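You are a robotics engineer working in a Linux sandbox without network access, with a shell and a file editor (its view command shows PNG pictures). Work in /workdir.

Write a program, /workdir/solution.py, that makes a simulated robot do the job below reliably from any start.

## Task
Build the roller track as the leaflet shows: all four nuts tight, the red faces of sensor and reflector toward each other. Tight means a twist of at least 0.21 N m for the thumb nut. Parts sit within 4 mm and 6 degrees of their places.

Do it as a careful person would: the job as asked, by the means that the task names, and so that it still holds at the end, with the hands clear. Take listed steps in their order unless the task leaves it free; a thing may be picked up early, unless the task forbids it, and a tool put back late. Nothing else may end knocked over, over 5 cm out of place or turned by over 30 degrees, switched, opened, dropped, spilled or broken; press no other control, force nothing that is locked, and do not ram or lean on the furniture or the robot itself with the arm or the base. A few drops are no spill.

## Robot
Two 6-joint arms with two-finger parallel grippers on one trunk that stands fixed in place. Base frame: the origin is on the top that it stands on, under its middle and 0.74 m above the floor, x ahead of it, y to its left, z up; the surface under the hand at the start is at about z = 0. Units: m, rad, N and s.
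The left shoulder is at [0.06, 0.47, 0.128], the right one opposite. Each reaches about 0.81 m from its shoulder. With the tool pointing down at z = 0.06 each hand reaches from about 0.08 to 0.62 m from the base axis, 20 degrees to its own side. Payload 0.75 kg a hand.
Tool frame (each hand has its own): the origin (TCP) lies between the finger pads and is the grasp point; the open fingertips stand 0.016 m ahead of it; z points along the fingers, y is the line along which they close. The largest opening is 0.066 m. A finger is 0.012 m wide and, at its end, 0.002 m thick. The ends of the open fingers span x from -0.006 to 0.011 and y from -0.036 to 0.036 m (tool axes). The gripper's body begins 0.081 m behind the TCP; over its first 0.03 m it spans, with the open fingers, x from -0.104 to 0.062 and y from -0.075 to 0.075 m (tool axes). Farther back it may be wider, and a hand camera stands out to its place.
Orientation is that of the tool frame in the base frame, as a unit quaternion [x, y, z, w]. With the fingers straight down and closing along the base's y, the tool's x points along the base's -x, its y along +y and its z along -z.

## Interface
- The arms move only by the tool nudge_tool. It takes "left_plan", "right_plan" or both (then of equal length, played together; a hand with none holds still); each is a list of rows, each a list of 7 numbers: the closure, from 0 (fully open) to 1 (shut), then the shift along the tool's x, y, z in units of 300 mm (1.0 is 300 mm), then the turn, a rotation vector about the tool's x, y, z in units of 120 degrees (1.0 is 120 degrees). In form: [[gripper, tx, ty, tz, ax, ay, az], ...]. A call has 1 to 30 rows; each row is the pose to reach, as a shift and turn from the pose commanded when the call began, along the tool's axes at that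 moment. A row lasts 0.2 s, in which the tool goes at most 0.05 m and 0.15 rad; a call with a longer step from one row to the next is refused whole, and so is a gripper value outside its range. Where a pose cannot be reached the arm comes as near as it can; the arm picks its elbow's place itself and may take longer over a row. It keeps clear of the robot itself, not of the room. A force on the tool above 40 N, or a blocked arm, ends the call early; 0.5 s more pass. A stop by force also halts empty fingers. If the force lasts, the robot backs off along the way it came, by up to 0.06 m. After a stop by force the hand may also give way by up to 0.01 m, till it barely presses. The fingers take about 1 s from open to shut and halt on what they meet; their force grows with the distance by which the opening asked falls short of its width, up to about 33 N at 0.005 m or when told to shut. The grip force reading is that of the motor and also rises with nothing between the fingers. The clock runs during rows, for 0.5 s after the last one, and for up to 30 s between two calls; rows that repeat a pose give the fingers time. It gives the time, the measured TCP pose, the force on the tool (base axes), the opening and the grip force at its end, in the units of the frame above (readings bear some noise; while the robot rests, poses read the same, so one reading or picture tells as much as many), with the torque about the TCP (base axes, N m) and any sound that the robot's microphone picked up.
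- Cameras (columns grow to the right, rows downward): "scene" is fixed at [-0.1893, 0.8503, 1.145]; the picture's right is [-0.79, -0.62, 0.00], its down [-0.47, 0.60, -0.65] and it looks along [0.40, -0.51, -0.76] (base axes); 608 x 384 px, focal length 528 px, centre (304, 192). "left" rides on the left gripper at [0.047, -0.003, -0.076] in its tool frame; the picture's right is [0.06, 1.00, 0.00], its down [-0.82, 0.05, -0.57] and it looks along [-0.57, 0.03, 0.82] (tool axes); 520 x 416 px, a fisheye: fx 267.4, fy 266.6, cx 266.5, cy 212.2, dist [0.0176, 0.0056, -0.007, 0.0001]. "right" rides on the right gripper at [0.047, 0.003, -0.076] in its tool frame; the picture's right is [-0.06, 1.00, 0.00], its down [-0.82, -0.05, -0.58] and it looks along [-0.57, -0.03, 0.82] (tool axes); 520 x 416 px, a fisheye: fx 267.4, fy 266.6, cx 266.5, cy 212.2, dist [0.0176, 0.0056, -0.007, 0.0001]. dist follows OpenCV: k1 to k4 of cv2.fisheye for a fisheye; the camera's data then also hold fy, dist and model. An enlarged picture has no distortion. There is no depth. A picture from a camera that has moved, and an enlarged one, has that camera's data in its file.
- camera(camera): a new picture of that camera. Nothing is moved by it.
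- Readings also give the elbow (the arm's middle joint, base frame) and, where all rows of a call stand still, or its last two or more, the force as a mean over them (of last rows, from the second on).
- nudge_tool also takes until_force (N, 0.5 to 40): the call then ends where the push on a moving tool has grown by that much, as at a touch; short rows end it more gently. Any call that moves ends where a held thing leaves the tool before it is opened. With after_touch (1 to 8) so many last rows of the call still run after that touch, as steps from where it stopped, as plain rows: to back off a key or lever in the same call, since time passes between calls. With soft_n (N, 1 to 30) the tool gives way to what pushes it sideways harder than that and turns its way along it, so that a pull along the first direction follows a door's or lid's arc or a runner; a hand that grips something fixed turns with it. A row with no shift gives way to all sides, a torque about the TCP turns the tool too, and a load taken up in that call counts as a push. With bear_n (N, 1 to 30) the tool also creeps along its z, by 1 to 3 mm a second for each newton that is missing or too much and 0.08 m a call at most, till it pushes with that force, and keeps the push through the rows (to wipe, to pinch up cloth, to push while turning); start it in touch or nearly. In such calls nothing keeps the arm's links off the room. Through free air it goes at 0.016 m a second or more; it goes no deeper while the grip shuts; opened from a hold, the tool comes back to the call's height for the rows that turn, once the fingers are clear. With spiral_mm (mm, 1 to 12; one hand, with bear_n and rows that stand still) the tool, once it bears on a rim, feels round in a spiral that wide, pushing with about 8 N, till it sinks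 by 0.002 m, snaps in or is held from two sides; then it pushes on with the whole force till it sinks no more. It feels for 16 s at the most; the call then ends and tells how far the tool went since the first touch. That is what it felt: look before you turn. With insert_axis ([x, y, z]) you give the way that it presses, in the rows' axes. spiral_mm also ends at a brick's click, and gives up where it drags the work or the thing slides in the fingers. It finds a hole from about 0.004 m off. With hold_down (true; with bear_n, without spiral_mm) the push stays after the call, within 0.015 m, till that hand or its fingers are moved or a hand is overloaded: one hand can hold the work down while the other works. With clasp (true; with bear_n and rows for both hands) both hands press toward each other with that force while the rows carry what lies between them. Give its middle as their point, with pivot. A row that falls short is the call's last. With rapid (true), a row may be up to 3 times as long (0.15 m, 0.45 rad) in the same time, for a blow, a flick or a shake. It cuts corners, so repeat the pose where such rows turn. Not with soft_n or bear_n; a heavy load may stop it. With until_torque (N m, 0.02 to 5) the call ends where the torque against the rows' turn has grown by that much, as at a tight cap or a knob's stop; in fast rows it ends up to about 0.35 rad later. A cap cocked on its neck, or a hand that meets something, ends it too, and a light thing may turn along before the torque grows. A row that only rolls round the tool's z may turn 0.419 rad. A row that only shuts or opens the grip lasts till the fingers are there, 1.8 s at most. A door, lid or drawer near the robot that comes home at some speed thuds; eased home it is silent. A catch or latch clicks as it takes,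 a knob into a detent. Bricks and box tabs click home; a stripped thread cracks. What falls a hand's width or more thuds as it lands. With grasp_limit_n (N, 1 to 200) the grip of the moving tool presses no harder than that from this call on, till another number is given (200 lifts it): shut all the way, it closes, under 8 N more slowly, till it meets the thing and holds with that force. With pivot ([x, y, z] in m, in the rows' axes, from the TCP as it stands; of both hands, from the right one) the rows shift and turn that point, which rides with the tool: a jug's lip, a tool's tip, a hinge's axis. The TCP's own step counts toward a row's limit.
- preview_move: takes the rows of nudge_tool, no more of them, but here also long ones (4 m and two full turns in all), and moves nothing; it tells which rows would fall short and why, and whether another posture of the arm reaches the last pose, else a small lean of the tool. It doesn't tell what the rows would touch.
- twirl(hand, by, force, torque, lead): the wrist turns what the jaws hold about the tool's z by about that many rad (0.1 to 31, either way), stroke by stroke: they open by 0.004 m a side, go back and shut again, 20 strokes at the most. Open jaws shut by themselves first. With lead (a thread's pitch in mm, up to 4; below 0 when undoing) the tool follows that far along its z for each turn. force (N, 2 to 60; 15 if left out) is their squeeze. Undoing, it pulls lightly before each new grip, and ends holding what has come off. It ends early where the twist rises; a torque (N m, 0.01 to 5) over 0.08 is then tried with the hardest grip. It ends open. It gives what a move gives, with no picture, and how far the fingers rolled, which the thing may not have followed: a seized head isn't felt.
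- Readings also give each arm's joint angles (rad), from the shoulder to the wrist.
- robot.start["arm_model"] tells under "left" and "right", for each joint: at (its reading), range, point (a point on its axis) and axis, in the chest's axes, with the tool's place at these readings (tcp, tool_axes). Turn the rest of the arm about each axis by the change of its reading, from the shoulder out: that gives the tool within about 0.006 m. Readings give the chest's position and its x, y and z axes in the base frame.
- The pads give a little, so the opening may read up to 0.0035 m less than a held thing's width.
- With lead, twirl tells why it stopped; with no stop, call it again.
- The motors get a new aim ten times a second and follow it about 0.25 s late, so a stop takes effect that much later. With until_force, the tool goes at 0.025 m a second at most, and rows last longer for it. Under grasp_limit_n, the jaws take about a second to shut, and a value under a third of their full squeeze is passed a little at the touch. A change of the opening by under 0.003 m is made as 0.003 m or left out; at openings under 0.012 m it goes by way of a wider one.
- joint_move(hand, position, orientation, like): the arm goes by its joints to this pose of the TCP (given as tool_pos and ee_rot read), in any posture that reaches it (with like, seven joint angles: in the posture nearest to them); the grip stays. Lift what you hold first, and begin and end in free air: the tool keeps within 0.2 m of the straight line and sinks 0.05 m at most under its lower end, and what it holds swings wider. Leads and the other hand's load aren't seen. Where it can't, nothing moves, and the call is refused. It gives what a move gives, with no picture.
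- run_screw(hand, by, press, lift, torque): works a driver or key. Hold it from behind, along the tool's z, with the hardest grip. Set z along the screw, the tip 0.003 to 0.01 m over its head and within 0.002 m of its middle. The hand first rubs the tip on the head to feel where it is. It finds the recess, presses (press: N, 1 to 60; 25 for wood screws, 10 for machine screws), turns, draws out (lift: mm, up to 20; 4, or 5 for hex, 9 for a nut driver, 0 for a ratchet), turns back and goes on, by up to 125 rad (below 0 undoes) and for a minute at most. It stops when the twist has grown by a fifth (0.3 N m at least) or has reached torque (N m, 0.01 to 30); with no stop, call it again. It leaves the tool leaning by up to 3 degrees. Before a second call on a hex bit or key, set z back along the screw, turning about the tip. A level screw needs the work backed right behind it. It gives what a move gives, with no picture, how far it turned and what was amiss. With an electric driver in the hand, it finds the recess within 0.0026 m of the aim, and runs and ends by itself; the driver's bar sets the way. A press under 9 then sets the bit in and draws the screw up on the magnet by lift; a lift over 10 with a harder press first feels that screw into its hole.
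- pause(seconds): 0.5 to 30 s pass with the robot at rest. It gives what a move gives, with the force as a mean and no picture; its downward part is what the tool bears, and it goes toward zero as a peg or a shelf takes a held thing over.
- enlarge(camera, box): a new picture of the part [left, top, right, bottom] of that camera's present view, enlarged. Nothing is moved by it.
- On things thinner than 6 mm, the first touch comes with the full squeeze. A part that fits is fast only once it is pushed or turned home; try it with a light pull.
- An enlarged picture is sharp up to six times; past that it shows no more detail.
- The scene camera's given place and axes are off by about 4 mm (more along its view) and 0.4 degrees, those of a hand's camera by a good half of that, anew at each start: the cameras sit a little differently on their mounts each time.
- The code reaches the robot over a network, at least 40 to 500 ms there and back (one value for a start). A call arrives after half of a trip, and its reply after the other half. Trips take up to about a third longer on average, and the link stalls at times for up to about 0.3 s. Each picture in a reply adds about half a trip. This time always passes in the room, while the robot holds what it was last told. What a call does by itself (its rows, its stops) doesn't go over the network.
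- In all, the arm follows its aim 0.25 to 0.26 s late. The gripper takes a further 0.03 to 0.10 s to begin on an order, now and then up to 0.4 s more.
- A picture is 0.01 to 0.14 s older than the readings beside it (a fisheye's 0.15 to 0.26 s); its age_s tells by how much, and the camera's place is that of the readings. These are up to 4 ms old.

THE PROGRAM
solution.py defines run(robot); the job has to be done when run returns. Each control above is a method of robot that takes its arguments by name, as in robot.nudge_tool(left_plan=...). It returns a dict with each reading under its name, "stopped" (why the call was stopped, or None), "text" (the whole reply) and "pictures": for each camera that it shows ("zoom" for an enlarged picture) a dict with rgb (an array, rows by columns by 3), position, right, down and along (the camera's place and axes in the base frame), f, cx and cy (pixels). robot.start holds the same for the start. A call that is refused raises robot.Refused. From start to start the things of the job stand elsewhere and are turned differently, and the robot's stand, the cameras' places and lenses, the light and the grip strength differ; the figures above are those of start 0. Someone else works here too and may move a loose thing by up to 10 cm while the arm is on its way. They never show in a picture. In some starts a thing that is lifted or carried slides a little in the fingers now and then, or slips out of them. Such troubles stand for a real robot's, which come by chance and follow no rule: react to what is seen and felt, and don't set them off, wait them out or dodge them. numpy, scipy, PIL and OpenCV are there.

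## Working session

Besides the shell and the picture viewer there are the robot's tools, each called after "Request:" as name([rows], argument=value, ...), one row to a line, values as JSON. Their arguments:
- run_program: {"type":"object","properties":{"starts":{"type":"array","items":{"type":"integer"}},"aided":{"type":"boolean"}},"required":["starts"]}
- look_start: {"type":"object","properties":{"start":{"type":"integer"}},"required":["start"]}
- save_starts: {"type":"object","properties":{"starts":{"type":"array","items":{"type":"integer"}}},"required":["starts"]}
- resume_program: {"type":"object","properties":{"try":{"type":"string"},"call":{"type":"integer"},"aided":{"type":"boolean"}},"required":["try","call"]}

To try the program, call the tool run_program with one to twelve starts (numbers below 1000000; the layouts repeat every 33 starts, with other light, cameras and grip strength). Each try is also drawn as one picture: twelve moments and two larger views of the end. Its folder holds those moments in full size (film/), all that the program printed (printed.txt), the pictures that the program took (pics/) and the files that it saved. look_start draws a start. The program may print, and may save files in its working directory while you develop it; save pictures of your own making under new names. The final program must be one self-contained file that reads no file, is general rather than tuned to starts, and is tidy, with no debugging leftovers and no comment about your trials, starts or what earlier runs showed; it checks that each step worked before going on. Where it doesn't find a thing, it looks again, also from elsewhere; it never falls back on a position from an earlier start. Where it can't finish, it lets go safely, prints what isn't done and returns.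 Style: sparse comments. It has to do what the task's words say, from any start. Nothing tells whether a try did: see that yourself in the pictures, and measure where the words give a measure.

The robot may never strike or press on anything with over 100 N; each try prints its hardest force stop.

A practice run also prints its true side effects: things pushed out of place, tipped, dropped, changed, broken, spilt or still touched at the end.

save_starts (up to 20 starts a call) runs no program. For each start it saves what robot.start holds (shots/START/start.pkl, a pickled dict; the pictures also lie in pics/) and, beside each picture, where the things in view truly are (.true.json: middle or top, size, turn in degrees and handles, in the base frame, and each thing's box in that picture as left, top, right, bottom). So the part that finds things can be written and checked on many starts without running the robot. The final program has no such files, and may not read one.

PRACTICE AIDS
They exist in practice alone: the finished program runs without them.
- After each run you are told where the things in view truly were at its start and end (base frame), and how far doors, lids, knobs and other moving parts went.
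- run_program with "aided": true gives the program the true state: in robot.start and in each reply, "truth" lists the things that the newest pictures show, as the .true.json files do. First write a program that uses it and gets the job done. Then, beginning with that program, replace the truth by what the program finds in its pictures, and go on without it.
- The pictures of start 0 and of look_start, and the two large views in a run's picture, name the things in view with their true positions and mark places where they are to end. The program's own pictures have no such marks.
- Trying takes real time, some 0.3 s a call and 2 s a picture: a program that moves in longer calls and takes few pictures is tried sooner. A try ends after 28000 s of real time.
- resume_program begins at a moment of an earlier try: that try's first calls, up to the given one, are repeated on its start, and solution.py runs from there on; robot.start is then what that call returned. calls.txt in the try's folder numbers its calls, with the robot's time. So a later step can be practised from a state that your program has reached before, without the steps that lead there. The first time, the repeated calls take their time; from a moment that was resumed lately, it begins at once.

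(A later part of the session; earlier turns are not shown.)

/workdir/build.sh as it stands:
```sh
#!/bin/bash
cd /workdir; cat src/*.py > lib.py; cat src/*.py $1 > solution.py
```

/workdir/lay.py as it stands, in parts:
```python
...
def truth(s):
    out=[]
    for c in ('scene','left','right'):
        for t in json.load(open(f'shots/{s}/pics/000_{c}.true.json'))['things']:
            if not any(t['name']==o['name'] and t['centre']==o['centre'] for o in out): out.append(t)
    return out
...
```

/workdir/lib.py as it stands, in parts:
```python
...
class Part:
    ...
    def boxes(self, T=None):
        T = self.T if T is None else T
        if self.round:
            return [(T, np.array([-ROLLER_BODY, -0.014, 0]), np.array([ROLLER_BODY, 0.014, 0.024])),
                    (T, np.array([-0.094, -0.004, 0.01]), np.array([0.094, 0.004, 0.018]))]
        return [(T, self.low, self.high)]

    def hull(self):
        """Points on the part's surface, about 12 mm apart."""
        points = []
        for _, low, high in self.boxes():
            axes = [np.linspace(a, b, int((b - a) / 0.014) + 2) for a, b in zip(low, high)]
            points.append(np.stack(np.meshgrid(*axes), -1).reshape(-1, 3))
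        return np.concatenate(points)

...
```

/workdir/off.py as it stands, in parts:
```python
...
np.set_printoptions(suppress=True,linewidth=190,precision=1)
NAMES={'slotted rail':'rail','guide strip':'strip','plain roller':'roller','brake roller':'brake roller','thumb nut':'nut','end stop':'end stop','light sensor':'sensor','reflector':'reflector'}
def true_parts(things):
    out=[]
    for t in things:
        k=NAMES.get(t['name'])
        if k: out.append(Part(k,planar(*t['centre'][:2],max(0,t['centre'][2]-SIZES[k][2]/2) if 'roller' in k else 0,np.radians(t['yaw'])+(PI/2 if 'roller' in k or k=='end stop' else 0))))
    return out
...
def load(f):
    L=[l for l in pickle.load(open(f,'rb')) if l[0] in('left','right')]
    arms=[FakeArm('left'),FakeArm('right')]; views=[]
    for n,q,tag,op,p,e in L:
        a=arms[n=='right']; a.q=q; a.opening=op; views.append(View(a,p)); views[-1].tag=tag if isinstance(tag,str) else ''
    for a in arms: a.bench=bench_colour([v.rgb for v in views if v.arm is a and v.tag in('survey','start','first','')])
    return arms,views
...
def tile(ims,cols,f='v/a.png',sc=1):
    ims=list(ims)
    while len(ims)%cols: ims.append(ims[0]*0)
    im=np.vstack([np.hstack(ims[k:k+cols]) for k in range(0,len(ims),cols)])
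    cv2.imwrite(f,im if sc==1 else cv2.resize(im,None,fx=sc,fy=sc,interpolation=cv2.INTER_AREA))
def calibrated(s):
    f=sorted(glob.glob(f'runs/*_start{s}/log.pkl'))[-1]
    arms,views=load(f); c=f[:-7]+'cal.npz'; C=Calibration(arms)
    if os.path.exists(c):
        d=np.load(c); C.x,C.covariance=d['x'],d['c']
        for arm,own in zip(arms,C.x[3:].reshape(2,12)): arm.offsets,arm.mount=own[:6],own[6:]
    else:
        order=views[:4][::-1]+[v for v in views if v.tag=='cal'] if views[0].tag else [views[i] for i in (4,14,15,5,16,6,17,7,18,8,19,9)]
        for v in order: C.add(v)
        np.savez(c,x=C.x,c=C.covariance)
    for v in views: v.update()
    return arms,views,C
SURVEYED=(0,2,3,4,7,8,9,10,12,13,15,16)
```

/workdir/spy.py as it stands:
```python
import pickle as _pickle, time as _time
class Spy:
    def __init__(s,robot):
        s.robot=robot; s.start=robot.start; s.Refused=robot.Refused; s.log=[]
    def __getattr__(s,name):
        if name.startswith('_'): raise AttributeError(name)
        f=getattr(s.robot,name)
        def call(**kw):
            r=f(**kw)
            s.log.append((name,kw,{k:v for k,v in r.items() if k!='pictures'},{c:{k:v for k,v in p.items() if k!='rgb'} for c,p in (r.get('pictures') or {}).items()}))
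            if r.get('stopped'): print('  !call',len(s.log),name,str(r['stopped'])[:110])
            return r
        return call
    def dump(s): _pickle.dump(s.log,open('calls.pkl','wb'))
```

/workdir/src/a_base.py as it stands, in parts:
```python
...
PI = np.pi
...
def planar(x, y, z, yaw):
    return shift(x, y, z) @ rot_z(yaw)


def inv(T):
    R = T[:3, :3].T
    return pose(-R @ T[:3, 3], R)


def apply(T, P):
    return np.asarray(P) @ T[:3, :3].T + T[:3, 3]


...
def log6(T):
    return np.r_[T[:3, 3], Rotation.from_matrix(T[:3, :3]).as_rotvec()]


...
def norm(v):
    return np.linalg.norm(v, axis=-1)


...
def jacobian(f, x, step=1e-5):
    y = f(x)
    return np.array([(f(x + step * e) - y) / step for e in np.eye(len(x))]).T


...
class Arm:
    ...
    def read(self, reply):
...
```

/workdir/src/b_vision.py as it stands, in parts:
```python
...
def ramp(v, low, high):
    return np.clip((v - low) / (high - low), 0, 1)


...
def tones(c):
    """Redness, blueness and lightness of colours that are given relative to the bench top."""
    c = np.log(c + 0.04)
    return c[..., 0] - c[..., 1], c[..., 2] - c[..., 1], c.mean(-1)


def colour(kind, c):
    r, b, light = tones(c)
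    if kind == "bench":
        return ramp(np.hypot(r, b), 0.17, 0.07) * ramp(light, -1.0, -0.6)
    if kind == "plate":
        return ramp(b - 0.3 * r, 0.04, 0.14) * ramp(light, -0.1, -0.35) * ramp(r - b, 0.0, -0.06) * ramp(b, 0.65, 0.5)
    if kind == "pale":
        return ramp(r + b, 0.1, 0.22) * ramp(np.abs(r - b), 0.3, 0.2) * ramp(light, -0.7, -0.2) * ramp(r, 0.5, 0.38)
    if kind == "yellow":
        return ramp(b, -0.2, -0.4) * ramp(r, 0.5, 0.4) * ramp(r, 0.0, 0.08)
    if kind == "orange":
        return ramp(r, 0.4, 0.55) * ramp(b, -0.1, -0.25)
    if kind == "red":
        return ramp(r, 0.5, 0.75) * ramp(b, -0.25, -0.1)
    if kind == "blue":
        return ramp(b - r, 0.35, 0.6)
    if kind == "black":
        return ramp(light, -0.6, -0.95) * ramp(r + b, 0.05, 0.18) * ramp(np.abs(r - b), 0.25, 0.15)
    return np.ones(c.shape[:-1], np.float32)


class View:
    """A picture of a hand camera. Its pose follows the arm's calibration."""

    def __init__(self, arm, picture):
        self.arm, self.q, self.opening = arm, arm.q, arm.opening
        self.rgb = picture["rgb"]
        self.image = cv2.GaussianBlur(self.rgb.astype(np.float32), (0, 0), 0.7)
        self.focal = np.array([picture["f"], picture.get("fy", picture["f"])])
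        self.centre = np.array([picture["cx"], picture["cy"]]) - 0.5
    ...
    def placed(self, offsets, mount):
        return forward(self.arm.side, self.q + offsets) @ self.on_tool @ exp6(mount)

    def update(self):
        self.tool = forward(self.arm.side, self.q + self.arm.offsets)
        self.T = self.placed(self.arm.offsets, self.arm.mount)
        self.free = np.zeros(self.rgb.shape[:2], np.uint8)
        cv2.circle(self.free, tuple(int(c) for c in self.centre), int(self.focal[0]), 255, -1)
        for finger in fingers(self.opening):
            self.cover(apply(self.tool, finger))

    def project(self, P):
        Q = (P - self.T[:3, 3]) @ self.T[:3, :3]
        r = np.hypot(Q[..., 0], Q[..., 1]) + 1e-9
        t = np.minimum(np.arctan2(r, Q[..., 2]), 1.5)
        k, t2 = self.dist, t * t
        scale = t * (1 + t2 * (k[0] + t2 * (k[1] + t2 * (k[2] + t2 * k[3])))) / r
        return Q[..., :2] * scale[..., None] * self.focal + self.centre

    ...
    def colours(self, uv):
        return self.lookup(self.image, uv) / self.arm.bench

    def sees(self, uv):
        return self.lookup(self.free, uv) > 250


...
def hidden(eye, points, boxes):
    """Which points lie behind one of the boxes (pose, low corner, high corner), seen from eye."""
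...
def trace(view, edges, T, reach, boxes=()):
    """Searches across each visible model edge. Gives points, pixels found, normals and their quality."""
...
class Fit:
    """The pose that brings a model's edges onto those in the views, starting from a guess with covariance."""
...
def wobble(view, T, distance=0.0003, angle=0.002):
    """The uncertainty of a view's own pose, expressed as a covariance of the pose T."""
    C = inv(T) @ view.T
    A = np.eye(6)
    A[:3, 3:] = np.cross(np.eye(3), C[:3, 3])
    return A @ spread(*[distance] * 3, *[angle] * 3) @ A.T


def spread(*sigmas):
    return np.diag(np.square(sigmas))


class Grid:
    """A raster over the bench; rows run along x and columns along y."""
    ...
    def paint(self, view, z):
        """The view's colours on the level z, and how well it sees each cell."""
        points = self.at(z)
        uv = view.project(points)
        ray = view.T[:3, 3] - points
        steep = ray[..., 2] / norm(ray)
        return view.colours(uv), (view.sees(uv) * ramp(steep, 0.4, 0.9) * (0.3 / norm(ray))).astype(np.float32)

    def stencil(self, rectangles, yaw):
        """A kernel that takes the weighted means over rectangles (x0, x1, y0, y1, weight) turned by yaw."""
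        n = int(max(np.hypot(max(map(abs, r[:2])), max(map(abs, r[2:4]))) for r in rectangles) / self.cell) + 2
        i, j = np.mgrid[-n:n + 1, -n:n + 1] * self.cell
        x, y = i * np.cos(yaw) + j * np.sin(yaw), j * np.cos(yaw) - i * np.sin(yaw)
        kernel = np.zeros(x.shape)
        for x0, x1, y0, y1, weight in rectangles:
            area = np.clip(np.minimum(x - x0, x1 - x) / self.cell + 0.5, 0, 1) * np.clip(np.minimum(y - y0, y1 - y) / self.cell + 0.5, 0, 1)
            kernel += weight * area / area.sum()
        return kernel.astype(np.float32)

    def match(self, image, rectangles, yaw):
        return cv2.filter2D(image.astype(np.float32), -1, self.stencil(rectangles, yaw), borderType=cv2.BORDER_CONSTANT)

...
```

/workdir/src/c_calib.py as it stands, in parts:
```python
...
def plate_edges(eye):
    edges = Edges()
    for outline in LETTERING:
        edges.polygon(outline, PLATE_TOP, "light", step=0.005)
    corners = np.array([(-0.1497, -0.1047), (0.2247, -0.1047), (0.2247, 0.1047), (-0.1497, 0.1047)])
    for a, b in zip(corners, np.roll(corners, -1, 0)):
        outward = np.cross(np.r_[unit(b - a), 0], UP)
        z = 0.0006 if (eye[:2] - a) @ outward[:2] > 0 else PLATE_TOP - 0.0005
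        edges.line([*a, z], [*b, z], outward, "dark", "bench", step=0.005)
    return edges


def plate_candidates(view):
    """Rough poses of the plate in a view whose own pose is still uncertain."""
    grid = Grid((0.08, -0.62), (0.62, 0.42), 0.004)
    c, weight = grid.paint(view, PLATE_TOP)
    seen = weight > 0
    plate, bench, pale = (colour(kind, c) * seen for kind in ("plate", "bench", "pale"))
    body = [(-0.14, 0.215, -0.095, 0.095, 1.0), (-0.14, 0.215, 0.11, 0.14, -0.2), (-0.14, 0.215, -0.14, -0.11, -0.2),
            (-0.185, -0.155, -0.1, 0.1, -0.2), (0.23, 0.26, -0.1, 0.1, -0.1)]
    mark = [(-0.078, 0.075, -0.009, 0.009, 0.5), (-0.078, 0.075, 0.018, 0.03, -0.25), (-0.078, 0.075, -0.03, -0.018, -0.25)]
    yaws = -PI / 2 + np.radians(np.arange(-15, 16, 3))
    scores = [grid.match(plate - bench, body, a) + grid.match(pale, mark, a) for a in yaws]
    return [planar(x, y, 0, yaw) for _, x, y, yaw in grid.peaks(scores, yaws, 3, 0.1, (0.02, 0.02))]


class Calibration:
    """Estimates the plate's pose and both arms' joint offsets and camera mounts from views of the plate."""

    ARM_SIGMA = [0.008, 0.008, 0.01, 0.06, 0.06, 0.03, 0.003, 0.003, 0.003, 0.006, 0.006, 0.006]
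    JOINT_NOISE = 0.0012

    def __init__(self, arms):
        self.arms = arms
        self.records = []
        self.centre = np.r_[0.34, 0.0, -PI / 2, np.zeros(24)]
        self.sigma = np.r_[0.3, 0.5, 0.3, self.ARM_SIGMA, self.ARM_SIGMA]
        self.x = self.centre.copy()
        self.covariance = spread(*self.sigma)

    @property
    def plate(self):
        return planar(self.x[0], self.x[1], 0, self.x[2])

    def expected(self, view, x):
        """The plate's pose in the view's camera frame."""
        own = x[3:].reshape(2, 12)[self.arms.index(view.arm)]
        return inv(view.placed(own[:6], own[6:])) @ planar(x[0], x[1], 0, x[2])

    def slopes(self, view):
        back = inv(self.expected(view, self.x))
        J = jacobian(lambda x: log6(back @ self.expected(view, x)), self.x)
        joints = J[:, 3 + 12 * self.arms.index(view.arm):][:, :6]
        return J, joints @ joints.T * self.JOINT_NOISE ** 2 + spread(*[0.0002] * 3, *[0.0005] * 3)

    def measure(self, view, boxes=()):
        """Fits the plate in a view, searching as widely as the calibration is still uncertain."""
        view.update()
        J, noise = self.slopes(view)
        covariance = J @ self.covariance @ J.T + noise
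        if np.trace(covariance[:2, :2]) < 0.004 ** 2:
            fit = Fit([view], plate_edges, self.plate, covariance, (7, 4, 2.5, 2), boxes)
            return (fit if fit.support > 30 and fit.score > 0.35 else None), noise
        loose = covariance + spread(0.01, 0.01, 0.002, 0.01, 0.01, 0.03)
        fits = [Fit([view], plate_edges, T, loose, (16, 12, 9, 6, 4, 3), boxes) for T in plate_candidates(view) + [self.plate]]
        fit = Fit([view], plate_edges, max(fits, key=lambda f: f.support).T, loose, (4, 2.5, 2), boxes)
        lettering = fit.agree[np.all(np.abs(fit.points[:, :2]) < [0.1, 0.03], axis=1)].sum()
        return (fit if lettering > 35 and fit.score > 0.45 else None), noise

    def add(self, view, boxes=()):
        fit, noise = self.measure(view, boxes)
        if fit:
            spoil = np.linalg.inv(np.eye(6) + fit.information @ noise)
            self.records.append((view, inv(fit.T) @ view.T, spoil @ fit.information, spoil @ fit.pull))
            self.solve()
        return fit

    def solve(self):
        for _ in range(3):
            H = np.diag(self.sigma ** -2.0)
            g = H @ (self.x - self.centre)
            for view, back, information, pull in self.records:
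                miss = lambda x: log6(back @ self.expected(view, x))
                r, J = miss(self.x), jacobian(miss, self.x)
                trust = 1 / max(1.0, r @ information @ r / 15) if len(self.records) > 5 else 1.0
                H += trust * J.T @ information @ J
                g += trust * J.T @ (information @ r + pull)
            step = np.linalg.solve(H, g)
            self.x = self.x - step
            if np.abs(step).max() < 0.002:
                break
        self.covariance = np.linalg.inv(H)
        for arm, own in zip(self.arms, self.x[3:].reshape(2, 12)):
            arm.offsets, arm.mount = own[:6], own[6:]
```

```bash
cd /workdir
python3 - <<'E'
s=open('src/c_calib.py').read()
a=s.index("class Calibration")
s=s[:a]+'''class Calibration:
    """Estimates the plate's pose and both arms' joint offsets and camera mounts from views of the plate."""

    ARM_SIGMA = [0.015, 0.008, 0.008, 0.05, 0.05, 0.05, 0.002, 0.002, 0.0025, 0.003, 0.003, 0.003]

    def __init__(self, arms):
        self.arms = arms
        self.records = []
        self.centre = np.r_[0.34, 0.0, -PI / 2, np.zeros(24)]
        self.sigma = np.r_[0.3, 0.5, 0.3, self.ARM_SIGMA, self.ARM_SIGMA]
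        self.x = self.centre.copy()
        self.covariance = spread(*self.sigma)

    @property
    def plate(self):
        return planar(self.x[0], self.x[1], 0, self.x[2])

    def expected(self, view, x):
        """The plate's pose in the view's camera frame."""
        own = x[3:].reshape(2, 12)[self.arms.index(view.arm)]
        return inv(view.placed(own[:6], own[6:])) @ planar(x[0], x[1], 0, x[2])

    def slopes(self, view):
        back = inv(self.expected(view, self.x))
        return jacobian(lambda x: log6(back @ self.expected(view, x)), self.x)

    def measure(self, view, boxes=()):
        """Fits the plate in a view, searching as widely as the calibration is still uncertain."""
        view.update()
        J = self.slopes(view)
        covariance = J @ self.covariance @ J.T + wobble(view, self.plate)
        if np.trace(covariance[:2, :2]) < 0.004 ** 2:
            fit = Fit([view], plate_edges, self.plate, covariance, (6, 3.5, 2), boxes)
            return fit if fit.support > 40 and fit.score > 0.4 else None
        loose = covariance + spread(0.01, 0.01, 0.002, 0.01, 0.01, 0.03)
        fits = [Fit([view], plate_edges, T, loose, (16, 12, 9, 6, 4, 3), boxes) for T in plate_candidates(view) + [self.plate]]
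        fit = Fit([view], plate_edges, max(fits, key=lambda f: f.support).T, loose, (4, 2.5, 2), boxes)
        lettering = fit.agree[np.all(np.abs(fit.points[:, :2]) < [0.1, 0.03], axis=1)].sum()
        return fit if lettering > 35 and fit.score > 0.45 else None

    def add(self, view, boxes=()):
        fit = self.measure(view, boxes)
        if fit:
            spoil = np.linalg.inv(2 * np.eye(6) + fit.information @ wobble(view, fit.T, 0.0002, 0.0007))
            self.records.append([view, inv(fit.T) @ view.T, spoil @ fit.information, spoil @ fit.pull, None])
            self.solve()
        return fit

    def solve(self):
        for _ in range(3):
            H = np.diag(self.sigma ** -2.0)
            g = H @ (self.x - self.centre)
            for record in self.records:
                if record[4] is None or len(self.records) <= 8:
                    record[4] = self.slopes(record[0])
                view, back, information, pull, J = record
                miss = log6(back @ self.expected(view, self.x))
                trust = 1 / max(1.0, miss @ information @ miss / 15) if len(self.records) > 5 else 1.0
                H += trust * J.T @ information @ J
                g += trust * J.T @ (information @ miss + pull)
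            step = np.linalg.solve(H, g)
            self.x = self.x - step
            if np.abs(step).max() < 0.001:
                break
        self.covariance = np.linalg.inv(H)
        for arm, own in zip(self.arms, self.x[3:].reshape(2, 12)):
            arm.offsets, arm.mount = own[:6], own[6:]


'''
open('src/c_calib.py','w').write(s)
s=open('off.py').read()
s=s.replace("[v for v in views if v.tag=='cal'] if","views[4:] if").replace("(4,14,15,5,16,6,17,7,18,8,19,9)","(4,14,15,5,16,6,17,7,18,8,19,9,3,13,0,1,2,10,11,12)")
s=s.replace("SURVEYED=(0,2,3,4,7,8,9,10,12,13,15,16)","""SURVEYED=(0,2,3,4,7,8,9,10,12,13,15,16); OLD=(1,5,6,17,21,22,30)
def aligned(s,views):
    f=f'v/align{s}.npy'; P=true_parts(truth(s))
    if not os.path.exists(f):
        A=[]
        for p in P:
            if p.kind not in('nut','end stop'): continue
            for v in views:
                if norm(v.T[:3,3]-p.middle)<.45 and v.sees(v.project(apply(p.T,p.hull()))).all():
                    t=Fit([v],p.edges,p.T,spread(.006,.006,.0001,.001,.001,.03),(14,9,5,3,2)); e=t.T[:3,3]-p.T[:3,3]
                    if t.score>.55: A+=[[1,0,-p.T[1,3],e[0]],[0,1,p.T[0,3],e[1]]]
        A=np.array(A); np.save(f,np.linalg.lstsq(A[:,:3],A[:,3],rcond=None)[0])
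    x=np.load(f)
    for p in P: p.T=planar(x[0],x[1],0,x[2])@p.T
    return P""")
open('off.py','w').write(s)
E
./build.sh "spy.py exp5.py"; rm runs/*/cal.npz
cat > t15.py <<'E'
from off import *
import sys,collections
S=collections.defaultdict(list)
for s in (SURVEYED+OLD)[int(sys.argv[1])::2]:
    t=time.time(); arms,views,C=calibrated(s); P=aligned(s,views); print(s,len(C.records),round(time.time()-t),arms[0].bench,arms[1].bench)
    rng=np.random.default_rng(0)
    for v in views:
        def put(k,X,skip=None):
            X=X[v.sees(v.project(X))&(norm(X-v.T[:3,3])<.55)]
            X=X[~hidden(v.T[:3,3],X,[b for o in P if o is not skip for b in o.boxes()])]
            if len(X): S[k].append(np.c_[v.colours(v.project(X)),np.full(len(X),s+.5*(v.arm.side<0))])
        for p in P:
            u=rng.uniform(-1,1,(6,2))
            if p.kind=='rail': X=np.c_[rng.choice([-.072,-.024,.024,.072],6)+u[:,0]*.012,u[:,1]*.005,[.04]*6]
            elif p.round: X=np.c_[u[:,0]*.06,.014*np.sin(u[:,1]*.9),.014+.014*np.cos(u[:,1]*.9)]
            elif p.kind=='nut': X=np.c_[.009*np.cos(u[:,0]*3),.009*np.sin(u[:,0]*3),[.018]*6]
            else: X=np.c_[u*(p.size[:2]/2-.005)*[.8,1],[p.size[2]]*6]
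            put(p.kind,apply(p.T,X),p)
            if p.kind in('sensor','reflector','end stop','rail'):
                eye=apply(inv(p.T),v.T[:3,3])
                if abs(eye[1])>.12: put(p.kind+(' side+' if eye[1]>0 else ' side-'),apply(p.T,np.c_[u[:,0]*.004,[np.sign(eye[1])*p.size[1]/2]*6,p.size[2]*(.65+.1*u[:,1] if p.kind!='rail' else .3+.1*u[:,1])]),p)
        u=rng.uniform(0,1,(20,2)); put('plate',apply(C.plate,np.c_[-.11+.22*u[:,0],rng.choice([-1,1],20)*(.03+.05*u[:,1]),[.012]*20]))
        put('bench',np.c_[.1+.1*u[:,0],C.x[1]-.2+.45*u[:,1],[0]*20]); put('bench far',np.c_[.5+.15*u[:,0],C.x[1]+rng.choice([-1,1],20)*(.35+.2*u[:,1]),[0]*20])
pickle.dump({k:np.concatenate(x) for k,x in S.items()},open(f'v/col{sys.argv[1]}.pkl','wb'))
E
export OMP_NUM_THREADS=1; python3 t15.py 0 > v/o0.txt & python3 t15.py 1; wait; cat v/o0.txt
cat > t16.py <<'E'
from off import *
A,B=(pickle.load(open(f'v/col{k}.pkl','rb')) for k in (0,1)); np.set_printoptions(precision=2)
ims=[]
for k in sorted(A):
    c=np.r_[A[k],B[k]]; r,b,l=tones(c[:,:3]); q=[2,10,50,90,98]
    print(f'{k:16s} r',np.percentile(r,q),'b',np.percentile(b,q),'l',np.percentile(l,q))
E
python3 t16.py
```

```text
2 25 4 [128.3 143.5 124.5] [171.8 189.  165.2]
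4 25 3 [151.2 168.8 145.6] [107.4 122.8 108.7]
8 26 3 [140.4 154.6 131.5] [121.8 139.8 124. ]
10 26 3 [135.6 153.5 134.8] [120.8 137.4 118.5]
13 26 6 [162.2 188.8 170. ] [138.1 158.5 140.2]
16 26 5 [160.4 170.6 141.4] [141.8 150.  125.7]
5 17 5 [136.2 149.8 129.8] [129.  138.8 120.9]
17 18 6 [149.3 170.2 143.3] [135.4 154.  132.5]
22 18 4 [139.2 149.5 125.7] [116.1 129.4 111.8]
0 26 5 [134.8 150.2 132.2] [123.6 134.9 119.1]
3 26 5 [210.8 225.9 185.8] [102.8 113.5  93.6]
7 24 5 [136.6 157.2 142.1] [114.7 130.6 117.6]
9 23 4 [141.8 154.8 131.7] [113.  123.9 106. ]
12 26 5 [147.8 168.3 145. ] [127.1 147.  127.8]
15 26 4 [137.9 151.6 132.5] [110.6 122.  105.5]
1 16 4 [133.  144.8 122.5] [108.7 115.5  96.8]
6 18 2 [137.2 163.8 150.5] [126.4 139.  121.2]
21 18 3 [163.9 187.8 160.9] [147.8 169.4 145.6]
30 17 6 [144.  160.6 136.1] [138.2 155.2 134.2]
bench            r [-0.02 -0.01 -0.    0.01  0.05] b [-0.02 -0.01 -0.    0.02  0.07] l [-0.15  0.03  0.18  0.36  0.41]
bench far        r [-0.02 -0.02 -0.01  0.    0.01] b [-0.02 -0.02 -0.01  0.    0.01] l [-0.3  -0.17 -0.01  0.09  0.15]
brake roller     r [0.37 0.49 0.62 0.65 0.66] b [-0.49 -0.45 -0.37 -0.21 -0.11] l [-0.59 -0.4  -0.18 -0.02  0.05]
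end stop         r [0.64 0.76 0.82 0.9  0.94] b [0.02 0.03 0.05 0.07 0.07] l [-0.51 -0.39 -0.24 -0.15 -0.08]
end stop side+   r [0.52 0.58 0.67 0.75 0.77] b [-0.02 -0.01  0.03  0.08  0.09] l [-0.89 -0.84 -0.74 -0.66 -0.56]
end stop side-   r [0.54 0.61 0.65 0.75 0.81] b [-0.01  0.    0.02  0.05  0.07] l [-0.98 -0.81 -0.73 -0.65 -0.48]
nut              r [0.04 0.06 0.09 0.11 0.12] b [0.05 0.07 0.1  0.12 0.13] l [-0.84 -0.75 -0.61 -0.43 -0.29]
plate            r [-0.01 -0.    0.02  0.04  0.06] b [0.12 0.12 0.13 0.15 0.15] l [-0.56 -0.45 -0.28 -0.02  0.08]
rail             r [0.07 0.09 0.1  0.11 0.13] b [0.06 0.08 0.1  0.13 0.19] l [-0.14 -0.04  0.24  0.53  0.64]
rail side+       r [-0.02 -0.02 -0.    0.02  0.04] b [-0.03 -0.01  0.01  0.03  0.04] l [-0.5  -0.42 -0.3  -0.21 -0.12]
rail side-       r [-0.02 -0.02 -0.01  0.01  0.03] b [-0.01  0.01  0.02  0.05  0.08] l [-0.77 -0.53 -0.33 -0.11 -0.02]
reflector        r [0.07 0.11 0.12 0.12 0.13] b [0.06 0.06 0.08 0.1  0.19] l [0.22 0.26 0.37 0.5  0.57]
reflector side+  r [0.5  0.57 0.78 0.89 0.93] b [-0.35 -0.24 -0.09 -0.03 -0.02] l [-0.73 -0.67 -0.51 -0.41 -0.28]
reflector side-  r [0.06 0.07 0.09 0.1  0.11] b [-0.01  0.    0.04  0.06  0.06] l [-0.29 -0.19 -0.02  0.1   0.19]
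roller           r [0.02 0.05 0.09 0.11 0.2 ] b [-0.    0.03  0.07  0.11  0.14] l [-0.8  -0.62 -0.18  0.45  0.67]
sensor           r [-0.28 -0.26 -0.18  0.2   0.68] b [0.35 0.43 0.51 0.54 0.56] l [-0.37 -0.31 -0.19 -0.06  0.06]
sensor side+     r [-0.21 -0.2  -0.13 -0.08 -0.05] b [0.29 0.31 0.39 0.44 0.46] l [-0.83 -0.72 -0.58 -0.44 -0.39]
sensor side-     r [0.15 0.23 0.41 0.6  0.72] b [-0.    0.07  0.15  0.26  0.3 ] l [-0.71 -0.66 -0.49 -0.37 -0.29]
strip            r [0.07 0.17 0.18 0.19 0.2 ] b [-0.77 -0.73 -0.62 -0.51 -0.44] l [-0.08 -0.01  0.11  0.22  0.34]
```

```bash
cd /workdir
python3 - <<'E'
s=open('src/b_vision.py').read()
a=s.index("def colour(kind, c)"); b=s.index("class View")
s=s[:a]+'''COLOURS = {
    "bench": lambda r, b, light: ramp(np.hypot(r, b), 0.075, 0.035) * ramp(light, -1.2, -0.8),
    "greenish": lambda r, b, light: ramp(np.hypot(r, b), 0.17, 0.07) * ramp(light, -1.0, -0.6),
    "plate": lambda r, b, light: ramp(np.hypot(r - 0.02, b - 0.135), 0.075, 0.04),
    "grey": lambda r, b, light: ramp(np.hypot(r - 0.105, b - 0.09), 0.09, 0.05),
    "white": lambda r, b, light: COLOURS["grey"](r, b, light) * ramp(light, -0.3, 0.0),
    "steel": lambda r, b, light: COLOURS["grey"](r, b, light) * ramp(light, -0.55, 0.1),
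    "black": lambda r, b, light: COLOURS["grey"](r, b, light) * ramp(light, -0.15, -0.35),
    "yellow": lambda r, b, light: ramp(b, -0.2, -0.35) * ramp(r, 0.34, 0.27),
    "orange": lambda r, b, light: ramp(r, 0.3, 0.42) * ramp(b, -0.06, -0.16),
    "red": lambda r, b, light: ramp(r, 0.3, 0.45) * ramp(b, -0.16, -0.06),
    "warm": lambda r, b, light: ramp(r, 0.15, 0.4),
    "blue": lambda r, b, light: ramp(b - r, 0.22, 0.38),
    "any": lambda r, b, light: np.ones_like(r)}


def colour(kind, c):
    """How well colours relative to the bench top fit a class, from 0 to 1."""
    return COLOURS[kind](*tones(c))


'''+s[b:]
s=s.replace('''    def stencil(self''','''    def share(self, views, z, kind):
        """How much of a colour class the views see on the level z, and how well they see each cell."""
        total, weights = 0.0, 0.0
        for view in views:
            c, weight = self.paint(view, z)
            total, weights = total + colour(kind, c) * weight, weights + weight
        return total / (weights + 1e-3), weights

    def stencil(self''')
open('src/b_vision.py','w').write(s)
s=open('src/c_calib.py').read()
s=s.replace('"dark", "bench", step','"dark", "greenish", step').replace('("plate", "bench", "pale")','("plate", "bench", "white")').replace("plate, bench, pale =","plate, bench, white =").replace("grid.match(pale,","grid.match(white,")
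open('src/c_calib.py','w').write(s)
E
./build.sh "spy.py exp5.py"
cat > t17.py <<'E'
from off import *
ims=[]
for s in (3,12):
    arms,views,C=calibrated(s); g=Grid((0.0,C.x[1]-.75),(.8,C.x[1]+.75),.0035)
    t=time.time()
    f=lambda z,k: g.share(views,z,k)[0][::-1,::-1]
    ims+=[np.dstack([f(.012,'plate'),f(0,'bench'),f(.018,'black')]),np.dstack([f(.035,'steel')]*3),np.dstack([f(.04,'white')]*3),np.dstack([f(.075,'blue'),f(.075,'white'),f(.062,'red')])]
    print(time.time()-t)
tile([np.uint8(i*255) for i in ims],4)
E
python3 t17.py
```

```text
6.293587684631348
4.836742162704468
```

View /workdir/v/a.png

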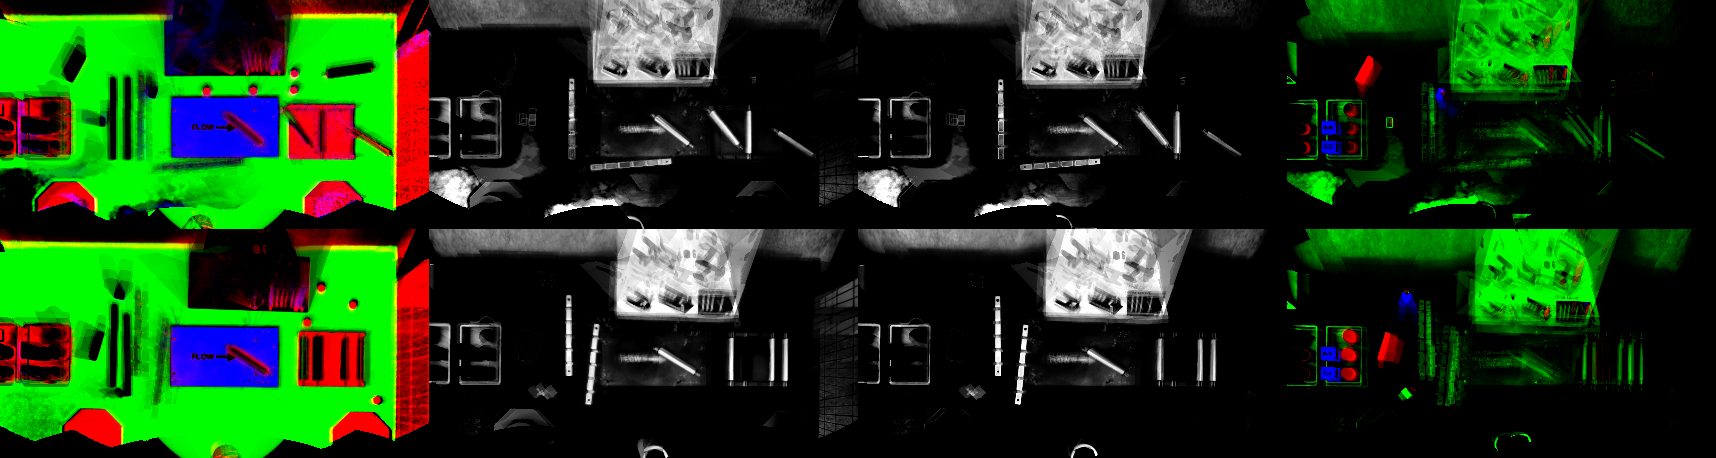

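```bash
cd /workdir; ls; wc -l src/*.py; cat build.sh
```

```text
build.sh
dev.py
exp1.py
exp2.py
exp3.py
exp4.py
exp5.py
kin.py
lay.py
lib.py
mont.py
off.py
pics
runs
shots
show.py
solution.py
spy.py
src
start0
t1.py
t10.py
t11.py
t12.py
t13.py
t14.py
t15.py
t16.py
t17.py
t2.py
t3.py
t4.py
t5.py
t6.py
t7.py
t8.py
t9.py
v
  248 src/a_base.py
  310 src/b_vision.py
  110 src/c_calib.py
   97 src/d_parts.py
  765 total
#!/bin/bash
cd /workdir; cat src/*.py > lib.py; cat src/*.py $1 > solution.py
```

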